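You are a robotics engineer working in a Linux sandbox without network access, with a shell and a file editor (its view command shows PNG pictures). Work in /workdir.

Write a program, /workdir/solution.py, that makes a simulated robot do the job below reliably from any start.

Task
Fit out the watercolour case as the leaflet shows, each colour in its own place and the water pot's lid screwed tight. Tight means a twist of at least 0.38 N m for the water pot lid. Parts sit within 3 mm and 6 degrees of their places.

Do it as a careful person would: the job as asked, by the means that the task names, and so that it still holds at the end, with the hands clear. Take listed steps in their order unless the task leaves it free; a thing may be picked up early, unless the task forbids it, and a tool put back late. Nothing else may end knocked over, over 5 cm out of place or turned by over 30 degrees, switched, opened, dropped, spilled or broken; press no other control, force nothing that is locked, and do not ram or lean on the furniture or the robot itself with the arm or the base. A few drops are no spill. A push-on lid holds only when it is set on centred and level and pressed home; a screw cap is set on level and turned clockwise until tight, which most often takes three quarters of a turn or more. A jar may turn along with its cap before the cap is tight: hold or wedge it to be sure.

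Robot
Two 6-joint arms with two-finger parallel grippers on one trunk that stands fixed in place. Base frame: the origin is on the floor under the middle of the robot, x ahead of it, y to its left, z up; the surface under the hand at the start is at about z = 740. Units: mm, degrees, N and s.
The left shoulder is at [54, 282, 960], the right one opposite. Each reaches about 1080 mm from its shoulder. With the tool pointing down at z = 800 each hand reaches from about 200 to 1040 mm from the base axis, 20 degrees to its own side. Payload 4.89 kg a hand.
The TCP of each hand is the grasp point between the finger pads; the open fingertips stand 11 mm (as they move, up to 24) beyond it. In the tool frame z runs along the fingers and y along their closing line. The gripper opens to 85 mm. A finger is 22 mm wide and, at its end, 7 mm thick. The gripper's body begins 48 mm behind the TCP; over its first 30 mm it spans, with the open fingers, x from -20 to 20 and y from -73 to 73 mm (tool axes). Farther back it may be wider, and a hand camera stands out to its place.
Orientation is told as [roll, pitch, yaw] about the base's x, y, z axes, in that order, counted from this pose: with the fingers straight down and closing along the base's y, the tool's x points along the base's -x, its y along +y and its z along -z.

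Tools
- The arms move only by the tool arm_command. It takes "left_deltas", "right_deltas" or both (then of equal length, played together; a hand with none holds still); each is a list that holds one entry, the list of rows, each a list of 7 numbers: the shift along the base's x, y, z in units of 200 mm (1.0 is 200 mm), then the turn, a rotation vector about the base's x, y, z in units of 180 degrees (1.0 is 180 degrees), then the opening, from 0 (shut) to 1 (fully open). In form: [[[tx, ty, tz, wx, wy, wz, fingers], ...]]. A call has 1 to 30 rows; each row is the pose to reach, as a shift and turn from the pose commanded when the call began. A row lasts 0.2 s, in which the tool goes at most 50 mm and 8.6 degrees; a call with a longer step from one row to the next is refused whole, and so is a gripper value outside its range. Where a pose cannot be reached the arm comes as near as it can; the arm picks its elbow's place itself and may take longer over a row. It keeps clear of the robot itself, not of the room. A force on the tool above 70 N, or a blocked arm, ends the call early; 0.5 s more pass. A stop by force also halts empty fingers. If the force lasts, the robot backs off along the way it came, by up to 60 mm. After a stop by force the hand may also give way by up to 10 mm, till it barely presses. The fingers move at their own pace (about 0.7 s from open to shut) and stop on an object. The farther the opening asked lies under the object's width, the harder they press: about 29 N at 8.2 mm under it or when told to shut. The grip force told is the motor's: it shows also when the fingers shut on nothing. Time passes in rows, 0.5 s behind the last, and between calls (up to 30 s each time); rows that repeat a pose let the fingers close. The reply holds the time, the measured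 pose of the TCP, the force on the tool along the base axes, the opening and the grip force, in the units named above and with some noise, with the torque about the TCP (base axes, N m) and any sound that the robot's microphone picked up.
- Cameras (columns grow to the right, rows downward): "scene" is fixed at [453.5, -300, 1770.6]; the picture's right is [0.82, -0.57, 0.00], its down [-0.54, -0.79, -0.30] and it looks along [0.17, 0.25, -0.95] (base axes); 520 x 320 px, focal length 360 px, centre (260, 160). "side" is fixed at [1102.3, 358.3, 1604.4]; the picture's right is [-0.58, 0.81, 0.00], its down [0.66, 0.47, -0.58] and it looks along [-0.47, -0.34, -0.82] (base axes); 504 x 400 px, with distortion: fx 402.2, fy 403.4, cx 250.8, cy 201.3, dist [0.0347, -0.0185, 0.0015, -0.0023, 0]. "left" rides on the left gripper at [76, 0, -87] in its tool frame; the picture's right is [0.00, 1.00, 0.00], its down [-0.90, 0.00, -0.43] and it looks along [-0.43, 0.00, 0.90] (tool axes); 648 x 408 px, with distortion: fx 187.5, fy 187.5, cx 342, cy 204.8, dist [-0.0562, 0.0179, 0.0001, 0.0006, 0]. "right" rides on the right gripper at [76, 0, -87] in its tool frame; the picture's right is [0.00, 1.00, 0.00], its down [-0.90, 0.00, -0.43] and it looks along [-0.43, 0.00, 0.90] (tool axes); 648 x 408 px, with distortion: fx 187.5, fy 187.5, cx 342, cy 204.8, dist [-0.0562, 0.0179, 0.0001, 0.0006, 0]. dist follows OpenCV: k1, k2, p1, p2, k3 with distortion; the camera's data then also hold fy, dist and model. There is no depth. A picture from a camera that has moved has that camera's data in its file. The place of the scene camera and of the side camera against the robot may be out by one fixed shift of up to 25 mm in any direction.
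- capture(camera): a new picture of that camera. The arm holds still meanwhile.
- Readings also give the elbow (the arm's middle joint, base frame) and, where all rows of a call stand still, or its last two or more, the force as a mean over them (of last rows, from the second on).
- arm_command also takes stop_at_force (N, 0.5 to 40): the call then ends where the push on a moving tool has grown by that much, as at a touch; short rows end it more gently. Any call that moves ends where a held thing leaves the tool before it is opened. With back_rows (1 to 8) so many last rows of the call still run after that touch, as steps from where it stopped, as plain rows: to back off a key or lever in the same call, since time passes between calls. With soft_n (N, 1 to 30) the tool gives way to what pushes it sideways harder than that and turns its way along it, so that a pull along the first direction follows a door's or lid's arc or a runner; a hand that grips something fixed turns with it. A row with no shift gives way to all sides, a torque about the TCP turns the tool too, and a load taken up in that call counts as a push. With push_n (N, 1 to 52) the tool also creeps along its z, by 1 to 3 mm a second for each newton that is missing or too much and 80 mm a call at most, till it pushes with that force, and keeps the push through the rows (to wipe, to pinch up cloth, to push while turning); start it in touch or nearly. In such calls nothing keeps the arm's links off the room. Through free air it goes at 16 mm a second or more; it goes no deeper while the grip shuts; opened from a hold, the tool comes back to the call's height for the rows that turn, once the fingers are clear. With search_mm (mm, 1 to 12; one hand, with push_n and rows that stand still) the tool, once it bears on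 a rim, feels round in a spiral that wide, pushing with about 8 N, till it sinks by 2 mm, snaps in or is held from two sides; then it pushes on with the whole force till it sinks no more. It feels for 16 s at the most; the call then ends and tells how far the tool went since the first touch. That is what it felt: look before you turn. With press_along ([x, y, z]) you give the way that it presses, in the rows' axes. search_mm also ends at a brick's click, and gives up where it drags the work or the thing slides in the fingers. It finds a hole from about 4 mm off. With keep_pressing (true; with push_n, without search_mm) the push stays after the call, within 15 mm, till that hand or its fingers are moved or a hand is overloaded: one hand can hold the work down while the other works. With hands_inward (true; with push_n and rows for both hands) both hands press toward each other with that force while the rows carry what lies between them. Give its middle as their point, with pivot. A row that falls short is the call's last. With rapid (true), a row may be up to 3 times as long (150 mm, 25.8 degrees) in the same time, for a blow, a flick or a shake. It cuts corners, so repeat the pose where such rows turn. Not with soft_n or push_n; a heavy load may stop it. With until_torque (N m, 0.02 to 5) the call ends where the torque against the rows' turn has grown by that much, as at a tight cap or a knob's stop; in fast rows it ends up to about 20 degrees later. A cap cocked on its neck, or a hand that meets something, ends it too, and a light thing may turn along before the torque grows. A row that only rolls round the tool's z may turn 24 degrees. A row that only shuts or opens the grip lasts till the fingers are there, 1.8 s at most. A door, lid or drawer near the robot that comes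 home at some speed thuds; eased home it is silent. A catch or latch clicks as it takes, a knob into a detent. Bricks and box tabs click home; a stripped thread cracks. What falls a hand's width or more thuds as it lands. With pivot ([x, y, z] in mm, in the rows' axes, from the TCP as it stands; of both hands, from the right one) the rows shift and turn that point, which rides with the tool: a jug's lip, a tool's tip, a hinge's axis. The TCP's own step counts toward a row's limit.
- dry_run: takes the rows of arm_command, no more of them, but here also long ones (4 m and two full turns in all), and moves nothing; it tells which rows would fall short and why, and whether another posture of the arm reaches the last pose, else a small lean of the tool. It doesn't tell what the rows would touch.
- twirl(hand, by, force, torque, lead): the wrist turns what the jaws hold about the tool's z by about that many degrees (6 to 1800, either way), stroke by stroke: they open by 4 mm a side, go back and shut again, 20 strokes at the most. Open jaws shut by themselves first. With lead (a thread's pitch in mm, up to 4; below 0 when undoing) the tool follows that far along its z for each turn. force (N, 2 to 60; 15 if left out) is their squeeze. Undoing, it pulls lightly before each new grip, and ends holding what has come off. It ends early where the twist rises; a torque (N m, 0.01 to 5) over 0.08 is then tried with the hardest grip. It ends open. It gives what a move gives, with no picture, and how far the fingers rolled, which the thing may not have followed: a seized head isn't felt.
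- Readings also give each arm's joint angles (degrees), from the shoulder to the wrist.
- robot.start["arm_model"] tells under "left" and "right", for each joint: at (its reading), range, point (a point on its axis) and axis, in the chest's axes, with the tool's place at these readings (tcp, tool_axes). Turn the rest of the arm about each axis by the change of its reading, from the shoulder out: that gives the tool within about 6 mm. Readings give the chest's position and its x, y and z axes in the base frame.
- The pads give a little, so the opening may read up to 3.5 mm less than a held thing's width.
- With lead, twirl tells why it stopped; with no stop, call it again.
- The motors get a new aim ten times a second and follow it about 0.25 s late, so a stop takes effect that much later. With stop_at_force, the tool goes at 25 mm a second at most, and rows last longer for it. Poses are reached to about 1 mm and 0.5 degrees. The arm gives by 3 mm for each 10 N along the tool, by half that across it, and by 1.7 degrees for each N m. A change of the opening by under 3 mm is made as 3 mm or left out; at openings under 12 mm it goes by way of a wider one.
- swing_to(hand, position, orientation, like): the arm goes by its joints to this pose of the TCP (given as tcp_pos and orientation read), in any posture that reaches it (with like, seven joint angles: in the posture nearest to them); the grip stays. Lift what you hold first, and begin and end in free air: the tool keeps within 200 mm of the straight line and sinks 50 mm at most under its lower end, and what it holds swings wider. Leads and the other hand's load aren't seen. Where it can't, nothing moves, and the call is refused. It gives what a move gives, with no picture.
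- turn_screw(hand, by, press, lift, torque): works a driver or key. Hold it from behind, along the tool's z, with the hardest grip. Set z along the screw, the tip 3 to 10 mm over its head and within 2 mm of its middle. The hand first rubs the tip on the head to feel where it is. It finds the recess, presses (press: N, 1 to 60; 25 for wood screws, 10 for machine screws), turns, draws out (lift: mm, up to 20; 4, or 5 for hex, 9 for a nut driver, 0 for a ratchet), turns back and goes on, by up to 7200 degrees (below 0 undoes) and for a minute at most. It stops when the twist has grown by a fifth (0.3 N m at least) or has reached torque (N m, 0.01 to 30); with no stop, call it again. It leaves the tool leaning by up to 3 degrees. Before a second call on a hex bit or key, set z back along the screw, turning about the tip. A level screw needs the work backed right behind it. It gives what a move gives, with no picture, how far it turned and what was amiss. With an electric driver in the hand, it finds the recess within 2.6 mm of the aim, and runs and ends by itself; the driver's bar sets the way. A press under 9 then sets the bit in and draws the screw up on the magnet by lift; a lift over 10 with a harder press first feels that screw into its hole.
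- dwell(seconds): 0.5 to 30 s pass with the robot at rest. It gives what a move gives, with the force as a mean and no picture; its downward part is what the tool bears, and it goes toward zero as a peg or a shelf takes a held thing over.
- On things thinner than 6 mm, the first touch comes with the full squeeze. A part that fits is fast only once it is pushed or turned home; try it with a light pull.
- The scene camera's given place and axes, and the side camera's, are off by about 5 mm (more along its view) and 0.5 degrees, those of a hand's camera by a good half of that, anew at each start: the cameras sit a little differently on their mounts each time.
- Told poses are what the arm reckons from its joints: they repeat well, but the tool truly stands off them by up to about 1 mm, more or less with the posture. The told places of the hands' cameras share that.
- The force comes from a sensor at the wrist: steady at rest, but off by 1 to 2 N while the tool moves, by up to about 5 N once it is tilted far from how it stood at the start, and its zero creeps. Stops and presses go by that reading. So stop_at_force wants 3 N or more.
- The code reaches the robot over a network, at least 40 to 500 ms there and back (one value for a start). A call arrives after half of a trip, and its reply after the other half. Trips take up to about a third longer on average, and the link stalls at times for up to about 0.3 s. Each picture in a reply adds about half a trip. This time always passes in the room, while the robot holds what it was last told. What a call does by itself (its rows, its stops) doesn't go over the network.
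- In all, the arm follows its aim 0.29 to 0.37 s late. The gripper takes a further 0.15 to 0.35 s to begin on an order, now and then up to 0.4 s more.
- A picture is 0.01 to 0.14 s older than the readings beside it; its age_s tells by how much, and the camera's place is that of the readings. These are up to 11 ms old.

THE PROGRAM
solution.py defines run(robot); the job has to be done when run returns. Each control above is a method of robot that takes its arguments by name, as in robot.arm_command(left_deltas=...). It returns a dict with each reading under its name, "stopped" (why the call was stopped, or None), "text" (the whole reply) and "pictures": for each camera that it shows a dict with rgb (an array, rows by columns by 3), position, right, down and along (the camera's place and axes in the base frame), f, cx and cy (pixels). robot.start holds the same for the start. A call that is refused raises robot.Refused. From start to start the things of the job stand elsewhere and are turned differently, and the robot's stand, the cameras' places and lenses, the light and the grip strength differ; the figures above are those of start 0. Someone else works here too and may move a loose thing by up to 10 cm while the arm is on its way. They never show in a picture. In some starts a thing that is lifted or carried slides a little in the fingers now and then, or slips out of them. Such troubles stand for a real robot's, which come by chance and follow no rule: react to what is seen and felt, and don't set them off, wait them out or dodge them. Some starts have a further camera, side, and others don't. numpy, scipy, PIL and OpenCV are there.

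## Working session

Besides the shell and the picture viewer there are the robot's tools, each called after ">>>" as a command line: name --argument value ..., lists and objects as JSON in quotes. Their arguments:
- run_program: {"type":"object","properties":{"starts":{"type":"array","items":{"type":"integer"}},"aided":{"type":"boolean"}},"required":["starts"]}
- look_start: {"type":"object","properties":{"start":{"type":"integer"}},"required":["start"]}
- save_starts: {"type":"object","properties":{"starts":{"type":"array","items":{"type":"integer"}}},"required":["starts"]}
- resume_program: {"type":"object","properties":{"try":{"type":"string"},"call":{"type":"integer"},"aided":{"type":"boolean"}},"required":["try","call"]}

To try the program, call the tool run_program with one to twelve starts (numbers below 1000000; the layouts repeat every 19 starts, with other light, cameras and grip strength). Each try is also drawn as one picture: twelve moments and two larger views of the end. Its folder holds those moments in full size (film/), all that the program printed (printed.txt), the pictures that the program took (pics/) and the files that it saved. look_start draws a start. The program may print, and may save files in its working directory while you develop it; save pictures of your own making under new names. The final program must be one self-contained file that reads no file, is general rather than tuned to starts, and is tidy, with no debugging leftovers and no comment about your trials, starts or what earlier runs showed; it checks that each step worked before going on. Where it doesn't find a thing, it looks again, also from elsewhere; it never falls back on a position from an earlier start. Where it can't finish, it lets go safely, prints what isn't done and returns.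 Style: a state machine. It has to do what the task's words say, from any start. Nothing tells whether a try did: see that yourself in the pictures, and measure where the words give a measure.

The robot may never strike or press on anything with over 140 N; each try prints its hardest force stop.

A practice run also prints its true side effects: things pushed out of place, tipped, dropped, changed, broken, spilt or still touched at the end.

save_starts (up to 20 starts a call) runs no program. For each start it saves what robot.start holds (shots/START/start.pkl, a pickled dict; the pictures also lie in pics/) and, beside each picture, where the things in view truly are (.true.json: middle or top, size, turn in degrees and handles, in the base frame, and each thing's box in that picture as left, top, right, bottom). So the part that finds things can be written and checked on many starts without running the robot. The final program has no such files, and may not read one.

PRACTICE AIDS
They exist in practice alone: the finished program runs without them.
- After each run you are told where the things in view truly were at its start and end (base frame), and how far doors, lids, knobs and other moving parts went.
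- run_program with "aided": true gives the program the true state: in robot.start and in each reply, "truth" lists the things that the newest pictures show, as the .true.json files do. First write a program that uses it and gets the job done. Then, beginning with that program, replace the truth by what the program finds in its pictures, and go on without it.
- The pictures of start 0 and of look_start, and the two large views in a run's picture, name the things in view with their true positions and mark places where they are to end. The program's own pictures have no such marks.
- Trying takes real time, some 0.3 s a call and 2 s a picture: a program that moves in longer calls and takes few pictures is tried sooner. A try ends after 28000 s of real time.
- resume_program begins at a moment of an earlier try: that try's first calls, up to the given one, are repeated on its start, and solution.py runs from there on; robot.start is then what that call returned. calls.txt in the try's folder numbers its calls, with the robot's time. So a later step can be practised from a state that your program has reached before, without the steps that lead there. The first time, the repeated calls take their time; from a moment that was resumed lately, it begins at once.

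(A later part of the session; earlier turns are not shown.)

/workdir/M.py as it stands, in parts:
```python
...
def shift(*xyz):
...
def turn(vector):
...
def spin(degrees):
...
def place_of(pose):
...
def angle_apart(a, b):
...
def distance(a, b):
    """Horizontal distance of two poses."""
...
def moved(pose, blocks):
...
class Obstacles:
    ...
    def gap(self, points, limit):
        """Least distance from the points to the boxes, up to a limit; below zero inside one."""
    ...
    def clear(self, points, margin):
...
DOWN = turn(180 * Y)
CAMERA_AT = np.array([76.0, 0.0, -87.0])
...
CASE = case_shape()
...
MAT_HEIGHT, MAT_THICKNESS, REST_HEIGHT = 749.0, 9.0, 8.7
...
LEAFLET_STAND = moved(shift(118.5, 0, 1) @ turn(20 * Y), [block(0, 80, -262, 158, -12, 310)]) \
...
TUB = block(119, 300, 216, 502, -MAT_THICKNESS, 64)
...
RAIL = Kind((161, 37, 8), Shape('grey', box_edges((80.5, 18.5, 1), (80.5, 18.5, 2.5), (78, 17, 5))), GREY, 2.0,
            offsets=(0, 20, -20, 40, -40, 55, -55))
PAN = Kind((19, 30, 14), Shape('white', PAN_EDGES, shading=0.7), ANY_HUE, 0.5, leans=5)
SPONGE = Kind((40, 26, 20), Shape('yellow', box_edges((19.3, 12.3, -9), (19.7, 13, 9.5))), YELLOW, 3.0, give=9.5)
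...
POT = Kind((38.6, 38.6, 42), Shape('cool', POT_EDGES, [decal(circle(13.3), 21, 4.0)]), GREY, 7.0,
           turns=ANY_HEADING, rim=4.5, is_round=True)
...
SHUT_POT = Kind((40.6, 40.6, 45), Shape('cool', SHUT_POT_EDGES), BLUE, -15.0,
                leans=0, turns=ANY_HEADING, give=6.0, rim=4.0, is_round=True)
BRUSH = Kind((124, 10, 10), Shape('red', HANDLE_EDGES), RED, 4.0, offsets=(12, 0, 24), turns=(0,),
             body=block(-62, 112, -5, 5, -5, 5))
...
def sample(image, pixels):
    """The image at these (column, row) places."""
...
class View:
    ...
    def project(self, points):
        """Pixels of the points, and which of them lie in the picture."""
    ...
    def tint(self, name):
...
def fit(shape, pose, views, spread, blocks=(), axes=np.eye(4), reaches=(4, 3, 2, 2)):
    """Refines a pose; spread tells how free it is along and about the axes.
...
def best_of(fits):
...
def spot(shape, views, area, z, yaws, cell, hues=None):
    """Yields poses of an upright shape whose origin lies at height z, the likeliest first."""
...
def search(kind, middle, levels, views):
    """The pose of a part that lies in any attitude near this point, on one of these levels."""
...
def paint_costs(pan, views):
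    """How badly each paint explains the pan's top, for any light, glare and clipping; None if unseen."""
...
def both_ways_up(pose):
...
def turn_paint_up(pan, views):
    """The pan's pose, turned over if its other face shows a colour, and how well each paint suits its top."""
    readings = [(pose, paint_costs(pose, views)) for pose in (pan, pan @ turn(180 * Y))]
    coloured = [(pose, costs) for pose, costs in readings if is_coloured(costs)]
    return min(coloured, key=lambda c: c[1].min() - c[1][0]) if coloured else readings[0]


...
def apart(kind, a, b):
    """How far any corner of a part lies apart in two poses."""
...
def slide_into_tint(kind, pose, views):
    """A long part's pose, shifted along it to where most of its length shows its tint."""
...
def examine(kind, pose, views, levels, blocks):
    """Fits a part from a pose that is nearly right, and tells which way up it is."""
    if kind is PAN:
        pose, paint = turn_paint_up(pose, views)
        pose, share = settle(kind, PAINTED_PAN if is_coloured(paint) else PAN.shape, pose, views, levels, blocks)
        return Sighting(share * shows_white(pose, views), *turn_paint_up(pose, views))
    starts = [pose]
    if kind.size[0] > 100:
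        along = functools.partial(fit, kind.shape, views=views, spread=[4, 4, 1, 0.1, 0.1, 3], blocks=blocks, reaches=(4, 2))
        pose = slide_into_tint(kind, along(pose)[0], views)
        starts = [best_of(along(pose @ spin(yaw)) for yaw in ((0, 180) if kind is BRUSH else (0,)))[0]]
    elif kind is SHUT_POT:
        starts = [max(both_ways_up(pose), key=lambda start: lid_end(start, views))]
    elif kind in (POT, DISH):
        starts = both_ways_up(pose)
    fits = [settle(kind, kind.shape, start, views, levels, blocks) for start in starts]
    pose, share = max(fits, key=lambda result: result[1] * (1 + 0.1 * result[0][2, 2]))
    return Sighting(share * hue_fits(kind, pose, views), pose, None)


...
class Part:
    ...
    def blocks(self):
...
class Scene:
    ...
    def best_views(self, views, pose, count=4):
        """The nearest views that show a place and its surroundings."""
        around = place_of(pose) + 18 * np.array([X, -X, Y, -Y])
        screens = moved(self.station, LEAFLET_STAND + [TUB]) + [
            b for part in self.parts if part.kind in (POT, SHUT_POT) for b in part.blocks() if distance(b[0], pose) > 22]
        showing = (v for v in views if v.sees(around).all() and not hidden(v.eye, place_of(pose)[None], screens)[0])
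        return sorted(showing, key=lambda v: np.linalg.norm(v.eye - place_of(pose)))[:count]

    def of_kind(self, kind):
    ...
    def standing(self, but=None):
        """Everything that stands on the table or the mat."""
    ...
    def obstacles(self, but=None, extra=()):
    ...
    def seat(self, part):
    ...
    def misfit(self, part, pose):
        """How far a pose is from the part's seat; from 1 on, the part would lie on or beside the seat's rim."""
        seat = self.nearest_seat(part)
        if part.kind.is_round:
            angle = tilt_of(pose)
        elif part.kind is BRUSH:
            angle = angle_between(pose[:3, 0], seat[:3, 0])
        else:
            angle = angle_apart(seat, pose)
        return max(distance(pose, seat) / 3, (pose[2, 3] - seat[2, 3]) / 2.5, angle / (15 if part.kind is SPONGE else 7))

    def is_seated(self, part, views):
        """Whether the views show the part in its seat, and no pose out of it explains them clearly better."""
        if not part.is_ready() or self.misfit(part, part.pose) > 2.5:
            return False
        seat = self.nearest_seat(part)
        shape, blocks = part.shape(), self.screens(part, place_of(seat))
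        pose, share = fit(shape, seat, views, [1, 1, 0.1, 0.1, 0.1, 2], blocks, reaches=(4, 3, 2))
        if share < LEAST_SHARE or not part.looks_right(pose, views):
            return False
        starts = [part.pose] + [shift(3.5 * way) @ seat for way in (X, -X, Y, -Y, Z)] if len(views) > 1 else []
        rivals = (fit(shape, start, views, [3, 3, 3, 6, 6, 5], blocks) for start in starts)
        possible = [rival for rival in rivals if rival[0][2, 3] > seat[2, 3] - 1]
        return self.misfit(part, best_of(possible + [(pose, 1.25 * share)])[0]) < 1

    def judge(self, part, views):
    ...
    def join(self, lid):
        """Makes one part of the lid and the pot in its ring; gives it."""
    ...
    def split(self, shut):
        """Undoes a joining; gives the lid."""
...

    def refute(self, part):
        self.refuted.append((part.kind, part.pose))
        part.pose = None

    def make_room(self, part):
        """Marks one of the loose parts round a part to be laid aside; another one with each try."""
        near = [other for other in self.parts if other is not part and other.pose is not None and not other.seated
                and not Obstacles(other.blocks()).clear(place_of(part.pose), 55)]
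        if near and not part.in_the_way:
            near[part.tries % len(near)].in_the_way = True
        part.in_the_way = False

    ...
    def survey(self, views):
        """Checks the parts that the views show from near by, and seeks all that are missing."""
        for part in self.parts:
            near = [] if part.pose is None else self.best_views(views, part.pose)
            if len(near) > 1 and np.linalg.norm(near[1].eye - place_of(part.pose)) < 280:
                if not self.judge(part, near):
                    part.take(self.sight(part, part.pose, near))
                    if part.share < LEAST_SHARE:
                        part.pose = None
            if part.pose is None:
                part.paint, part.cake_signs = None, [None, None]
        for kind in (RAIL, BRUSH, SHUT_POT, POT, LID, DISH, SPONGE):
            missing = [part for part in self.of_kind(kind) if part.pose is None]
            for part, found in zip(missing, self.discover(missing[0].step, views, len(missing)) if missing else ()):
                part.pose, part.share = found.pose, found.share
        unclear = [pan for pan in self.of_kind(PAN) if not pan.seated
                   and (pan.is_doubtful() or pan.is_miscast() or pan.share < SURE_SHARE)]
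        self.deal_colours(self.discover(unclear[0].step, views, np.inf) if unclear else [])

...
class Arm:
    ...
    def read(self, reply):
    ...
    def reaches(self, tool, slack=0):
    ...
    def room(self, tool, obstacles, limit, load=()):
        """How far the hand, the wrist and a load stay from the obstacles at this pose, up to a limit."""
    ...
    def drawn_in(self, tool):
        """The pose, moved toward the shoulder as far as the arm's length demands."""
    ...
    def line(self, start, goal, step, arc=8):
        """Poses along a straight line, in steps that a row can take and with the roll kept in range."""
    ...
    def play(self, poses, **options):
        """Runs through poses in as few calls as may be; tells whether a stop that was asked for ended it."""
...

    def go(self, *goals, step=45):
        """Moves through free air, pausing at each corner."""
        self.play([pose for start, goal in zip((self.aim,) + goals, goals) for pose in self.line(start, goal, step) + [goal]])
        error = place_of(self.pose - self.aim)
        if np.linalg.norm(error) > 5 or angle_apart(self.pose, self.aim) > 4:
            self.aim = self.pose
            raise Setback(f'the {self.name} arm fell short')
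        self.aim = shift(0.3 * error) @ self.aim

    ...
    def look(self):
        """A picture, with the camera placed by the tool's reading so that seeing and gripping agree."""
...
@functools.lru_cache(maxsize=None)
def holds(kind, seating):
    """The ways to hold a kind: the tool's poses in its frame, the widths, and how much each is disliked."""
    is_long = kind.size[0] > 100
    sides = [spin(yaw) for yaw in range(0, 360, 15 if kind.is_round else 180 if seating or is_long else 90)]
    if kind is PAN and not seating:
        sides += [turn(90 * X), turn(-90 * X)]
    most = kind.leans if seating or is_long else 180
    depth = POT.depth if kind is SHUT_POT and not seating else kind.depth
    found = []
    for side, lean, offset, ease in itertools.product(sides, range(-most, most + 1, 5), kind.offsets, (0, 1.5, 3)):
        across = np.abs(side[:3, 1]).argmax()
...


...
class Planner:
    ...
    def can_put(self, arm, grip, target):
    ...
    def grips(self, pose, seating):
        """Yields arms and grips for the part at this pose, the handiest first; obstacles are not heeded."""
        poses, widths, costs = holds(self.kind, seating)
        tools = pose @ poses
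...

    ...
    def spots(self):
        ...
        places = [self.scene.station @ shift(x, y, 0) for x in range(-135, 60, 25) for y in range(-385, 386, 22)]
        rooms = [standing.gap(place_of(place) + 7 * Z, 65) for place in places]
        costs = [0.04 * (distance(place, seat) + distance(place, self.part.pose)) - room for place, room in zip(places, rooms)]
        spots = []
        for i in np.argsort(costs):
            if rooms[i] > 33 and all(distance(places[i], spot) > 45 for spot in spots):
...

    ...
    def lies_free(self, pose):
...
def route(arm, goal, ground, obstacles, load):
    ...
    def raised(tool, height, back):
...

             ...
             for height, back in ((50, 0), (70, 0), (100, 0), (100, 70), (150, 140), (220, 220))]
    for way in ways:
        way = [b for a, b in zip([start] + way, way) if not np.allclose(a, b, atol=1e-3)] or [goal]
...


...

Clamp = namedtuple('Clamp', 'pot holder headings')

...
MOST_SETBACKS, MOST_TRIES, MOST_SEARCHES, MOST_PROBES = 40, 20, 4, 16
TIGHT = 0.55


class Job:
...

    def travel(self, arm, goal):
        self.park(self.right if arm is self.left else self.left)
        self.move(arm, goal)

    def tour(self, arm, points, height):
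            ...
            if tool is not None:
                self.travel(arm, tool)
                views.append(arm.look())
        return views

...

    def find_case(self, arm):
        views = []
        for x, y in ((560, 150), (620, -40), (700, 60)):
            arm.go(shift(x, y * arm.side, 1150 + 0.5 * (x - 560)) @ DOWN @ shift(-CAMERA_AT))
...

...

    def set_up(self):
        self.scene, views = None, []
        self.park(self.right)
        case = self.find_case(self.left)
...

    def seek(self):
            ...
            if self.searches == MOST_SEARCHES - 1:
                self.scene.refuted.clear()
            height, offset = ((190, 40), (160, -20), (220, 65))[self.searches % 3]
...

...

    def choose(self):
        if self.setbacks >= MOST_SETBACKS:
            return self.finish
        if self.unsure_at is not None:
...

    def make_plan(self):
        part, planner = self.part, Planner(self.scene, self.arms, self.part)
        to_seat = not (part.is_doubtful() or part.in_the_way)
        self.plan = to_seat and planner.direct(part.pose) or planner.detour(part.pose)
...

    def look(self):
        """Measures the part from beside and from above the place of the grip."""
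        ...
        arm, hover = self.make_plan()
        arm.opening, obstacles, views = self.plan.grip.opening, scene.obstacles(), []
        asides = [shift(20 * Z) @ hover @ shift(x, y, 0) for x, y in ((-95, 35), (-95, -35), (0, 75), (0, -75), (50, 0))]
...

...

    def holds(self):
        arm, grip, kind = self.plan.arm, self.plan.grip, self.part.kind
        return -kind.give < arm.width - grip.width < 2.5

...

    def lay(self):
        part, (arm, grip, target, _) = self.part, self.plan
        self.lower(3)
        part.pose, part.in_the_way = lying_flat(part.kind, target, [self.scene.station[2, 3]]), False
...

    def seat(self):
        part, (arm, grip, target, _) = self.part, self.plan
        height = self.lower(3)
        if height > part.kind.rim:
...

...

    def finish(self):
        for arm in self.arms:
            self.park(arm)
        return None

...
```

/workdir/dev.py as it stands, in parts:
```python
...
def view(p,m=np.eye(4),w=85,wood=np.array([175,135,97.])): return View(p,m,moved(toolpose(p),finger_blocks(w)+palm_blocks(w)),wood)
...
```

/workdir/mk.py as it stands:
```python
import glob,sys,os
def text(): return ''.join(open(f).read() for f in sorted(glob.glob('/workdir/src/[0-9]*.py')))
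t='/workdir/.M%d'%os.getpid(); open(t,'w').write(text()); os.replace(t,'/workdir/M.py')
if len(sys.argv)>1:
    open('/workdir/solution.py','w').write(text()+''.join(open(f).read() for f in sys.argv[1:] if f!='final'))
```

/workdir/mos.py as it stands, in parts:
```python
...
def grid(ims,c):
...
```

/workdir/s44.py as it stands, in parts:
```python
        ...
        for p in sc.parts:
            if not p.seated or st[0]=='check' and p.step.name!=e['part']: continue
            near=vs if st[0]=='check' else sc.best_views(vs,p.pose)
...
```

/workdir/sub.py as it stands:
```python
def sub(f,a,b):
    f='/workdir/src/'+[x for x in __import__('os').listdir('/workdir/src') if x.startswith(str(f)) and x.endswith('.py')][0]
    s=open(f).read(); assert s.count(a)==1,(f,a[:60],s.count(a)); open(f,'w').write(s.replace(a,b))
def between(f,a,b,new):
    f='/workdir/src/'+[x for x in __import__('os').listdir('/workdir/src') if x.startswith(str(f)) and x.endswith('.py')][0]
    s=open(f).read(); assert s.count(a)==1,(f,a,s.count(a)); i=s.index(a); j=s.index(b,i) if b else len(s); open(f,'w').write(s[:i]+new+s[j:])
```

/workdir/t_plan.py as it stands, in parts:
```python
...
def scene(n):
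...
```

View /workdir/v/a.png

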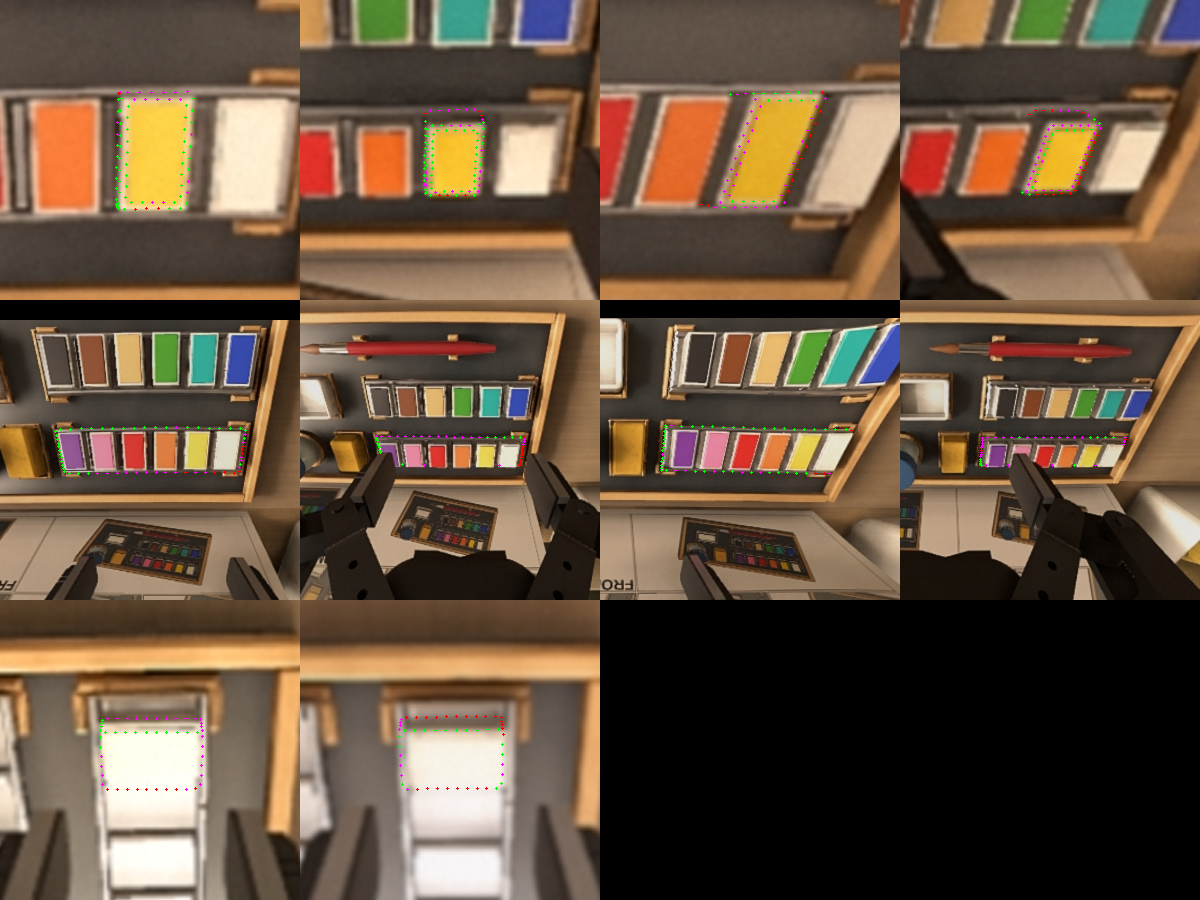

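```bash
cd /workdir && export OMP_NUM_THREADS=1 && cat > e3.py <<'EOF'
from sub import *
sub(6,"        return max(distance(pose, seat) / 3, (pose[2, 3] - seat[2, 3]) / 2.5, angle / (15 if part.kind is SPONGE else 7))",
"""        rise = pose[2, 3] - seat[2, 3]
        return max(distance(pose, seat) / 3, rise / 2.5, min(rise, angle / 7), angle / 18)""")
sub(6,"self.misfit(part, part.pose) > 2.5:","self.misfit(part, part.pose) > 2:")
sub(6,'''        rivals = (fit(shape, start, views, [3, 3, 3, 6, 6, 5], blocks) for start in starts)
        possible = [rival for rival in rivals if rival[0][2, 3] > seat[2, 3] - 1]
        return self.misfit(part, best_of(possible + [(pose, 1.25 * share)])[0]) < 1
''','''        rivals = [fit(shape, start, views, [3, 3, 3, 6, 6, 5], blocks) for start in starts]
        return self.misfit(part, best_of(rivals + [(pose, 1.25 * share)])[0]) < 1

    def bears_pans(self, part):
        return part.kind is RAIL and part.seated and any(
            pan.seated and pan.step.seat[0, 3] == part.step.seat[0, 3] for pan in self.of_kind(PAN))
''')
sub(6,"near = [] if part.pose is None else self.best_views","near = [] if part.pose is None or self.bears_pans(part) else self.best_views")
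EOF
python e3.py; sed -i 's/if not p.seated or st/if not p.seated or sc.bears_pans(p) or st/' s44.py; python mk.py
(python s44.py 021_start{1,2,3,12,16,18} 020_start{9,14} > o1.txt 2>&1 &); python s44.py 019_start{6,7,8,10,11,15,16,17,18}; sleep 8; cat o1.txt; cat ex2.py | head -40
```

```text
019_start6 []
019_start7 ['check#178 white pan/1']
019_start8 []
019_start10 ['check#135 white pan/1']
019_start11 []
019_start15 []
019_start16 []
019_start17 []
019_start18 []
Counter({('seek', True): 323, ('check', True): 149, ('check', False): 2})
021_start1 []
021_start2 []
021_start3 []
021_start12 []
021_start16 []
021_start18 []
020_start9 []
020_start14 []
Counter({('seek', True): 274, ('check', True): 136})

class _R:
    def __init__(s,r):
        s.r=r; s.Refused=r.Refused; s.start=dict(r.start); s.t0=r.start['t']
        s.start.setdefault('arm_model',{h:{'point':[[60,420*q,0]]} for h,q in(('left',1),('right',-1))}); s.start.setdefault('chest position',[0,0,960])
    def arm_command(s,**k):
        s.last=s.r.arm_command(**k); return s.last
def run(robot):
    R=_R(robot); arm=Arm(R,'right'); arm.opening=30.6; t0=tool=shift(-6*Z)@arm.pose
    def T(): return np.array(R.last['right_wrist_torque'])
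    fr=[]
    for k in range(4): arm.play([arm.aim]*4); fr.append(T()[:2])
    print('free',np.array(fr).T.round(2).tolist()); free=np.mean(fr,0)
    for k in range(14):
        arm.go(shift(3*Z)@tool); arm.feel(shift(-8*Z)@tool,11,1,4)
        ts=[]
        for j in range(2): arm.play([arm.aim]*4,push_n=12); arm.aim=arm.pose@shift(3.6*Z); ts.append(T()[:2]-free)
        p=place_of(arm.pose-t0); d=np.mean(ts,0); r=np.array([-d[1],d[0]])/12*1000
        print(p.round(1),r.round(),np.round(R.last['right_force']))
        if p[2]<-3.5: break
        tool=shift(*(p[:2]+0.7*unit(r)),0)@t0
        arm.go(put_at(arm.aim,[*arm.pose[:2,3],t0[2,3]+3]))
```

```bash
cd /workdir && cat > s46.py <<'EOF'
import re,glob,sys
for f in sorted(glob.glob('runs/0[12]*/log.txt')):
    if f[5:8]<sys.argv[1]: continue
    L=open(f).read().split('\n'); st=''; out=[]; probes=0; z=[]
    for l in L:
        m=re.match(r' *[\d.]+ (\w+) .* cpu',l)
        if m: st=m[1]; continue
        if st=='set_lid_on' and 'push_n' in l: probes+=1; z.append(re.search(r'\[\S+ \S+ (\S+)\]',l)[1])
        if st=='start_thread' and 'push_n' in l: out.append('thr z%s T%s'%(re.search(r'\[\S+ \S+ (\S+)\]',l)[1],re.search(r'T \[\S+ \S+ (\S+)\]',l)[1]))
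        if st=='tighten' and '#' in l:
            t=re.search(r'T \[\S+ \S+ (\S+)\]',l)[1]; yaw=re.search(r'\] \[\S+ \S+ (\S+)\]',l)[1]
            if 'until' in l: out.append('|%s@%s'%(t,yaw.split('.')[0]))
            elif ' r 2  o0' in l and out[-1][0] in '|+' and prev and ('until' in prev or ' r 2  o0' in prev): out.append('+'+t)
        if st=='lift_pot' or 'height' in l and st=='seat': h=l.split()[-1] if 'height' in l else None
        prev=l
    print(f[5:16],'probes',probes,z[-2:],' '.join(out))
EOF
python s46.py 019
```

```text
019_start10 probes 1 ['819.3'] thr z818.0 T0.04 thr z817.5 T0.04 |0.04@99 |0.04@99 |0.03@100 |0.04@100 |0.03@100 |0.04@99 |0.03@100 |-0.25@162 +0.25 +0.3 +0.34 +0.38 +0.42 +0.46 +0.5 +0.53
019_start11 probes 1 ['819.0'] thr z817.7 T0.03 thr z817.2 T0.03 |0.05@100 |0.05@100 |0.03@100 |0.03@100 |0.03@100 |0.04@100 |0.02@100 |-0.25@160 +0.21 +0.28 +0.33 +0.38 +0.42 +0.46 +0.48 +0.54
019_start12 probes 0 [] 
019_start14 probes 0 [] 
019_start15 probes 1 ['818.0'] thr z817.1 T0.03 thr z816.7 T0.03 |0.04@90 |0.04@90 |0.04@90 |0.04@90 |0.03@90 |0.04@90 |0.05@90 |-0.22@149 +0.25 +0.3 +0.35 +0.4 +0.46 +0.5 +0.55 +0.61
019_start16 probes 0 [] 
019_start17 probes 1 ['819.2'] thr z818.0 T0.04 thr z817.6 T0.06 |0.02@100 |0.04@100 |0.04@100 |0.05@100 |0.03@100 |0.03@100 |0.06@100 |-0.23@163 +0.26 +0.31 +0.34 +0.43 +0.46 +0.51 +0.58
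019_start18 probes 2 ['823.4', '818.9'] thr z817.9 T0.03 thr z817.5 T0.01 |0.02@99 |0.03@99 |0.04@100 |0.03@100 |0.02@100 |0.03@100 |0.06@99 |-0.24@164 +0.24 +0.27 +0.33 +0.38 +0.43 +0.49 +0.55
019_start6/ probes 1 ['818.5'] thr z817.4 T0.03 thr z817.0 T0.01 |0.01@100 |0.01@100 |0.02@99 |0.03@100 |0.02@100 |0.02@99 |0.03@100 |-0.24@161 +0.21 +0.21 +0.33 +0.38 +0.43 +0.45 +0.49 +0.51 +0.55
019_start7/ probes 3 ['824.1', '819.6'] thr z820.9 T0.05 thr z820.8 T0.04 thr z818.1 T0.06 thr z817.7 T0.03 |0.03@100 |0.05@100 |0.05@100 |0.04@100 |0.02@100 |0.06@100 |0.06@100 |-0.24@164 +0.24 +0.31 +0.35 +0.41 +0.47 +0.53 +0.59
019_start8/ probes 1 ['819.2'] thr z817.9 T0.04 thr z817.4 T0.03 |0.04@99 |0.06@99 |0.04@100 |0.04@99 |0.04@99 |0.04@99 |0.03@99 |-0.2@163 +0.24 +0.28 +0.33 +0.39 +0.44 +0.48 +0.46 +0.32 +0.37 +0.38 +0.41 +0.49 +0.56
019_start9/ probes 0 [] 
020_start14 probes 1 ['819.1'] thr z817.9 T0.03 thr z817.5 T0.04 |0.06@100 |0.04@100 |0.06@100 |0.04@100 |0.04@100 |0.05@100 |0.04@100 |-0.22@162 +0.25 +0.31 +0.36 +0.39 +0.44 +0.48 +0.52 +0.56
020_start9/ probes 1 ['819.0'] thr z818.0 T0.05 thr z817.5 T0.04 |0.05@79 |0.04@79 |0.04@79 |0.05@80 |0.03@79 |0.03@80 |0.05@80 |-0.24@139 +0.25 +0.29 +0.34 +0.4 +0.44 +0.53 +0.57
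021_start1/ probes 1 ['819.7'] thr z818.7 T0.03 thr z818.0 T0.02 |0.01@79 |0.01@80 |0.04@80 |0.05@80 |0.06@80 |0.03@80 |0.04@79 |-0.27@141 +0.25 +0.33 +0.36 +0.43 +0.46 +0.52 +0.59
021_start12 probes 8 ['825.6', '820.6'] thr z817.1 T0.03 thr z816.4 T0.02 |0.05@90 |0.06@90 |0.05@89 |0.02@89 |0.05@89 |0.04@90 |0.03@89 |-0.24@141 +0.25 +0.3 +0.36 +0.38 +0.46 +0.48 +0.56 +0.61
021_start16 probes 2 ['820.4', '815.8'] thr z814.7 T0.02 thr z814.3 T0.01 |0.04@90 |0.03@90 |0.02@90 |0.02@89 |0.04@89 |0.03@90 |0.02@90 |-0.26@149 +0.24 +0.27 +0.34 +0.4 +0.45 +0.5 +0.55 +0.61
021_start18 probes 2 ['824.1', '819.2'] thr z818.0 T0.05 thr z817.6 T0.05 |0.04@100 |0.05@99 |0.05@99 |0.05@99 |0.04@100 |0.05@99 |0.13@99 |-0.23@165 +0.25 +0.31 +0.35 +0.41 +0.45 +0.49 +0.56 +0.6
021_start2/ probes 6 ['822.7', '818.4'] thr z817.2 T0.02 thr z816.7 T0.03 |0.04@100 |0.05@99 |0.02@99 |0.02@100 |0.05@100 |0.03@99 |0.04@100 |-0.23@163 +0.21 +0.26 +0.32 +0.37 +0.42 +0.47 +0.52 +0.57
021_start3/ probes 1 ['819.4'] thr z818.4 T0.02 thr z817.9 T0.03 |0.03@99 |0.01@100 |0.02@100 |0.0@100 |0.02@99 |0.02@100 |0.03@100 |-0.28@162 +0.22 +0.29 +0.36 +0.43 +0.45 +0.5 +0.55
```

```bash
cd /workdir && grep -il 'crack' runs/02*/log.txt runs/019*/log.txt; grep -oh 'sound[^;]*' runs/02*/log.txt | sort | uniq -c | sort -rn | head -5; python mk.py; awk 'length>120 {print FILENAME": "FNR": "$0}' src/*.py; python - <<'EOF'
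import ast,re,collections
s=open('/workdir/M.py').read(); t=ast.parse(s)
names=set()
for n in ast.walk(t):
    if isinstance(n,(ast.FunctionDef,ast.ClassDef)): names.add(n.name)
    if isinstance(n,ast.Name) and isinstance(n.ctx,ast.Store): names.add(n.id)
    if isinstance(n,ast.Attribute) and isinstance(n.ctx,ast.Store): names.add(n.attr)
    if isinstance(n,ast.arg): names.add(n.arg)
loads=collections.Counter([n.id for n in ast.walk(t) if isinstance(n,ast.Name) and isinstance(n.ctx,ast.Load)]+[n.attr for n in ast.walk(t) if isinstance(n,ast.Attribute) and isinstance(n.ctx,ast.Load)])
print([n for n in names if not loads[n]])
for f in ast.walk(t):
    if isinstance(f,ast.FunctionDef):
        st={n.id for n in ast.walk(f) if isinstance(n,ast.Name) and isinstance(n.ctx,ast.Store)}|{a.arg for a in f.args.args}
        ld={n.id for n in ast.walk(f) if isinstance(n,ast.Name) and isinstance(n.ctx,ast.Load)}
        if st-ld-{'_','self'}: print(f.name,st-ld-{'_','self'})
EOF
```

```text
src/5_recognise.py: 63:     return np.median([np.percentile(sample(v.tint('white'), v.project(points)[0]), 90) / v.wood[2] for v in views]) > 0.58
src/5_recognise.py: 69:     light, glare = (grid.reshape(-1, 1, 1) for grid in np.meshgrid(np.linspace(-3, 3, 19), np.linspace(0, 1.5, 16) ** 2))
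src/5_recognise.py: 172:         along = functools.partial(fit, kind.shape, views=views, spread=[4, 4, 1, 0.1, 0.1, 3], blocks=blocks, reaches=(4, 2))
src/6_scene.py: 95:             b for part in self.parts if part.kind in (POT, SHUT_POT) for b in part.blocks() if distance(b[0], pose) > 22]
src/7_arm.py: 94:         self.play([pose for start, goal in zip((self.aim,) + goals, goals) for pose in self.line(start, goal, step) + [goal]])
src/8_plan.py: 99:         costs = [0.04 * (distance(place, seat) + distance(place, self.part.pose)) - room for place, room in zip(places, rooms)]
src/8_plan.py: 118:                 fitting = (frame for frame in frames if self.can_put(arm, grip, frame @ held) and self.lies_free(frame @ lying))
src/8_plan.py: 172:     ways += [[raised(start, height, 0), raised(start, height, back), raised(goal, height, back), raised(goal, height, 0), goal]
src/9_job.py: 80:             for guess in itertools.islice(spot(CASE, views, (350, 1050, -500, 500), MAT_HEIGHT, range(-180, 180, 4), 3), 3):
src/9_job.py: 89:         for x, y, z, heading, lean in ((-50, 20, 200, 0, (0, 0)), (-20, 60, 200, -100, (0, 0)), (-20, -20, 200, 70, (0, 0)),
src/9_job.py: 172:         asides = [shift(20 * Z) @ hover @ shift(x, y, 0) for x, y in ((-95, 35), (-95, -35), (0, 75), (0, -75), (50, 0))]
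src/9_job.py: 175:         for tool in [*itertools.islice((t for t in asides if arm.reaches(t) and arm.room(t, obstacles, 15) >= 15), 1), hover]:
src/9_job.py: 190:         return self.take if taker is arm and distance(start, hover) < 15 and angle_apart(start, hover) < 25 else self.choose
src/9_job.py: 375:             self.part, self.plan, self.unsure_at = self.scene.split(self.part), self.lid_plan, self.scene.seat(self.part)
['__init__', '_']
```

```bash
cd /workdir && export OMP_NUM_THREADS=1 && cat > e4.py <<'EOF'
from sub import *
sub(5,"    return np.median([np.percentile(sample(v.tint('white'), v.project(points)[0]), 90) / v.wood[2] for v in views]) > 0.58",
"""    whiteness = [sample(view.tint('white'), view.project(points)[0]) / view.wood[2] for view in views]
    return np.median(np.percentile(whiteness, 90, axis=1)) > 0.58""")
sub(5,"    light, glare = (grid.reshape(-1, 1, 1) for grid in np.meshgrid(np.linspace(-3, 3, 19), np.linspace(0, 1.5, 16) ** 2))",
"    light, glare = np.reshape(np.meshgrid(np.linspace(-3, 3, 19), np.linspace(0, 1.5, 16) ** 2), (2, -1, 1, 1))")
between(5,"        along = functools.partial(","    elif kind is SHUT_POT:","""        spread, ends = [4, 4, 1, 0.1, 0.1, 3], (0, 180) if kind is BRUSH else (0,)
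        pose = slide_into_tint(kind, fit(kind.shape, pose, views, spread, blocks, reaches=(4, 2))[0], views)
        starts = [best_of(fit(kind.shape, pose @ spin(yaw), views, spread, blocks, reaches=(4, 2)) for yaw in ends)[0]]
""")
sub(5,"pose, paint_costs(pose, views)) for pose in (pan, pan @ turn(180 * Y))]","pose, paint_costs(pose, views)) for pose in both_ways_up(pan)]")
between(6,"        screens = moved(self.station, LEAFLET_STAND + [TUB]) + [","        showing = ","""        pots = [b for part in self.of_kind(POT) + self.of_kind(SHUT_POT) for b in part.blocks()]
        screens = moved(self.station, LEAFLET_STAND + [TUB]) + [b for b in pots if distance(b[0], pose) > 22]
""")
sub(6,'''    def make_room(self, part):''','''    def reconsider(self):
        """Forgets what was refuted, and takes a shut pot that is lost to have come apart."""
        self.refuted.clear()
        for shut in self.of_kind(SHUT_POT):
            if shut.pose is None:
                self.split(shut)
                for piece in shut.pieces:
                    piece.pose, piece.seated = None, False

    def make_room(self, part):''')
sub(6,'''    def refute(self, part):
''','''    def refute(self, part):
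        """Gives a part's pose up, and distrusts such a sighting from now on."""
''')
sub(9,"self.scene.refuted.clear()","self.scene.reconsider()")
sub(7,"        self.play([pose for start, goal in zip((self.aim,) + goals, goals) for pose in self.line(start, goal, step) + [goal]])",
"""        legs = zip((self.aim,) + goals, goals)
        self.play([pose for start, goal in legs for pose in self.line(start, goal, 45) + [goal]])""")
sub(7,"def go(self, *goals, step=45):","def go(self, *goals):")
sub(8,'''        rooms = [standing.gap(place_of(place) + 7 * Z, 65) for place in places]
        costs = [0.04 * (distance(place, seat) + distance(place, self.part.pose)) - room for place, room in zip(places, rooms)]
        spots = []
        for i in np.argsort(costs):''','''        rooms = np.array([standing.gap(place_of(place) + 7 * Z, 65) for place in places])
        ways = np.array([distance(place, seat) + distance(place, self.part.pose) for place in places])
        spots = []
        for i in np.argsort(0.04 * ways - rooms):''')
sub(8,"                fitting = (frame for frame in frames if self.can_put(arm, grip, frame @ held) and self.lies_free(frame @ lying))",
"""                fitting = (frame for frame in frames
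                           if self.can_put(arm, grip, frame @ held) and self.lies_free(frame @ lying))""")
between(8,"    ways += [[raised(start, height, 0)","    for way in ways:","""    for height, back in ((50, 0), (70, 0), (100, 0), (100, 70), (150, 140), (220, 220)):
        ways.append([raised(start, height, 0), raised(start, height, back),
                     raised(goal, height, back), raised(goal, height, 0), goal])
""")
sub(9,"            for guess in itertools.islice(spot(CASE, views, (350, 1050, -500, 500), MAT_HEIGHT, range(-180, 180, 4), 3), 3):",
"""            guesses = spot(CASE, views, (350, 1050, -500, 500), MAT_HEIGHT, range(-180, 180, 4), 3)
            for guess in itertools.islice(guesses, 3):""")
sub(9,'''    def find_case(self, arm):
''','''    def find_case(self, arm):
        """The case's rough pose, from high over the table."""
''')
between(9,"        for x, y, z, heading, lean in ((-50","            views.append(arm.look())\n        case, arm.mount","""        for x, y, z, heading, roll, pitch in STUDY_POSES:
            camera = shift(place_of(case) + [x, y * s, z]) @ turn([roll * s, pitch, 0]) @ spin(heading * s) @ DOWN
            arm.go(arm.drawn_in(camera @ shift(-CAMERA_AT)))
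""")
sub(9,"TIGHT = 0.55\n","""TIGHT = 0.55  # N m, well over the twist that is asked for

# Where the left camera goes to be calibrated on the case: x, y, z, heading, roll and pitch. The right one mirrors it.
STUDY_POSES = ((-50, 20, 200, 0, 0, 0), (-20, 60, 200, -100, 0, 0), (-20, -20, 200, 70, 0, 0),
               (-130, 40, 180, -20, 0, -25), (-40, 140, 200, 0, -25, 0))
""")
between(9,"        arm.opening, obstacles, views = self.plan.grip.opening","            self.travel(arm, tool)\n            views.append(arm.look())\n        sighting","""        arm.opening, views = self.plan.grip.opening, []
        for tool in side_views(arm, hover, scene.obstacles())[:1] + [hover]:
""")
sub(8,"Clamp = namedtuple(",'''def side_views(arm, hover, obstacles):
    """Free poses beside a hovering one, from which the camera sees the same place from another angle."""
    shifts = ((-95, 35), (-95, -35), (0, 75), (0, -75), (50, 0))
    tools = [shift(20 * Z) @ hover @ shift(x, y, 0) for x, y in shifts] + [shift(-60, 0, 40) @ hover]
    return [tool for tool in map(arm.drawn_in, tools) if arm.reaches(tool) and arm.room(tool, obstacles, 15) >= 15]


Clamp = namedtuple(''')
sub(9,"        return self.take if taker is arm and distance(start, hover) < 15 and angle_apart(start, hover) < 25 else self.choose",
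"""        is_there = taker is arm and distance(start, hover) < 15 and angle_apart(start, hover) < 25
        return self.take if is_there else self.choose""")
sub(9,"            self.part, self.plan, self.unsure_at = self.scene.split(self.part), self.lid_plan, self.scene.seat(self.part)",
"""            self.unsure_at = self.scene.seat(self.part)
            self.part, self.plan = self.scene.split(self.part), self.lid_plan""")
# docstrings for the states
sub(9,"    def set_up(self):\n",'    def set_up(self):\n        """Finds the case, calibrates both cameras on it and surveys the table."""\n')
sub(9,"    def choose(self):\n",'    def choose(self):\n        """Picks the part to deal with next, or looks round first if something is missing."""\n')
sub(9,"    def make_plan(self):\n",'    def make_plan(self):\n        """Plans the part\'s next move; gives the arm for it and the pose over the grip."""\n')
sub(9,"    def holds(self):\n",'    def holds(self):\n        """Whether the jaws stand at the width of the part."""\n')
sub(9,"    def lay(self):\n",'    def lay(self):\n        """Lays the part down on the mat, to be taken anew."""\n')
sub(9,"    def seat(self):\n",'    def seat(self):\n        """Lowers the part into its seat; if it catches on the rim, feels round for the way in."""\n')
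sub(9,"    def finish(self):\n",'    def finish(self):\n        """Takes both hands clear."""\n')
sub(9,"    def travel(self, arm, goal):\n",'    def travel(self, arm, goal):\n        """Takes an arm to a goal once the other one is out of its way."""\n')
s=open('src/8_plan.py').read().replace('def holds(kind','def handholds(kind').replace('= holds(self.kind','= handholds(self.kind'); open('src/8_plan.py','w').write(s)
s=open('mk.py').read().replace("def text(): return ''.join(open(f).read() for f in sorted(glob.glob('/workdir/src/[0-9]*.py')))",
"import re\ndef text(): return re.sub(r'\\n{4,}','\\n\\n\\n',re.sub(r'(\\n# -{20,} .*\\n)\\n(?=\\n?(class|def|@))',r'\\1\\n',''.join(open(f).read().strip('\\n')+'\\n\\n\\n' for f in sorted(glob.glob('/workdir/src/[0-9]*.py'))))).rstrip()+'\\n'")
open('mk.py','w').write(s)
EOF
python e4.py; python mk.py shim.py; awk 'length>120 {print FILENAME": "FNR": "$0}' src/*.py; grep -n "step=" src/9_job.py src/7_arm.py | head; python t_sur2.py 021_start16; python t_plan.py 'NS[:2]'; wc -l M.py; grep -n -B3 -A4 '^# -----' M.py | head -90
```

```text
021_start16 26 9s  (water pot s0.84 t95) | low [(0.57, 'dish'), (0.59, 'red pan')]
1 [ 714. -160.]: r r white :(1)l l orange:(3)l r pink p:l[0>0 o14 t0>0]l r l teal p:(4)l[19>49 o14 t89>20](4)l l beige :(4)l l l r r r r l 1s
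14 [815. -10.]: back r:r[4>4 o14] r white :(4)l l l red pa:(3)l l l l l l beige :(4)l l r r r r r l 0s
1988 M.py
14-from scipy.spatial.transform import Rotation
15-
16-
17:# ---------------------------------------------------------------- geometry
18-
19-X, Y, Z = np.eye(3)
20-
21-
--
159-    return ((enter < leave) & (enter < 1) & (leave > 0)).any(0)
160-
161-
162:# ---------------------------------------------------------------- the gripper
163-
164-DOWN = turn(180 * Y)
165-CAMERA_AT = np.array([76.0, 0.0, -87.0])
166-FULL_OPENING = 85.0
--
206-    return yaw_of(swing(tool[:3, 2], -Z) @ tool @ DOWN)
207-
208-
209:# ---------------------------------------------------------------- shapes
210-
211-def circle(radius, sides=24):
212-    angles = np.arange(sides) * 2 * np.pi / sides
213-    return radius * np.c_[np.cos(angles), np.sin(angles)]
--
280-    return ridges(stack(*((circle(radius), z) for radius, z in profile)), 4.0)
281-
282-
283:# ---------------------------------------------------------------- the kit and its leaflet
284-
285-# The case's frame: origin in the middle of its underside, x to its back, y to its left.
286-FLOOR = 8.0
287-RAIL_ROWS, RAIL_Y, CELL_PITCH = (45.0, -16.0), 55.5, 26.0
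--
418-SHUT_POT_STEP = Step('shut water pot', SHUT_POT, shift(RING_AT, FLOOR + SHUT_POT.size[2] / 2))
419-
420-
421:# ---------------------------------------------------------------- seeing
422-
423-FINGER_ROW = 224
424-
425-
--
879-    return max((1 - profile / banks)[10:28].max() / 0.04, (coolness[10:28].max() - coolness[-4:].mean()) / 0.4)
880-
881-
882:# ---------------------------------------------------------------- what is where
883-
884-
885-class Part:
886-    """A part as last seen. A pan's step follows from its colour, so it may change."""
--
1165-            pans[row].step, self.parts[places[column]] = steps[column], pans[row]
1166-
1167-
1168:# ---------------------------------------------------------------- the arms
1169-
1170-class Setback(Exception):
1171-    """Something went otherwise than planned."""
1172-
--
1305-        return View(picture, self.mount, hand, self.wood)
1306-
1307-
1308:# ---------------------------------------------------------------- planning
1309-
1310-Grip = namedtuple('Grip', 'pose width opening')
1311-Plan = namedtuple('Plan', 'arm grip target seats')
1312-HOVER, RELEASE_GAP, STEEPEST = 45.0, 7.0, 60.0
--
1521-    return None
1522-
1523-
1524:# ---------------------------------------------------------------- the job
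1525-
1526-MOST_SETBACKS, MOST_TRIES, MOST_SEARCHES, MOST_PROBES = 40, 20, 4, 16
1527-TIGHT = 0.55  # N m, well over the twist that is asked for
1528-
```

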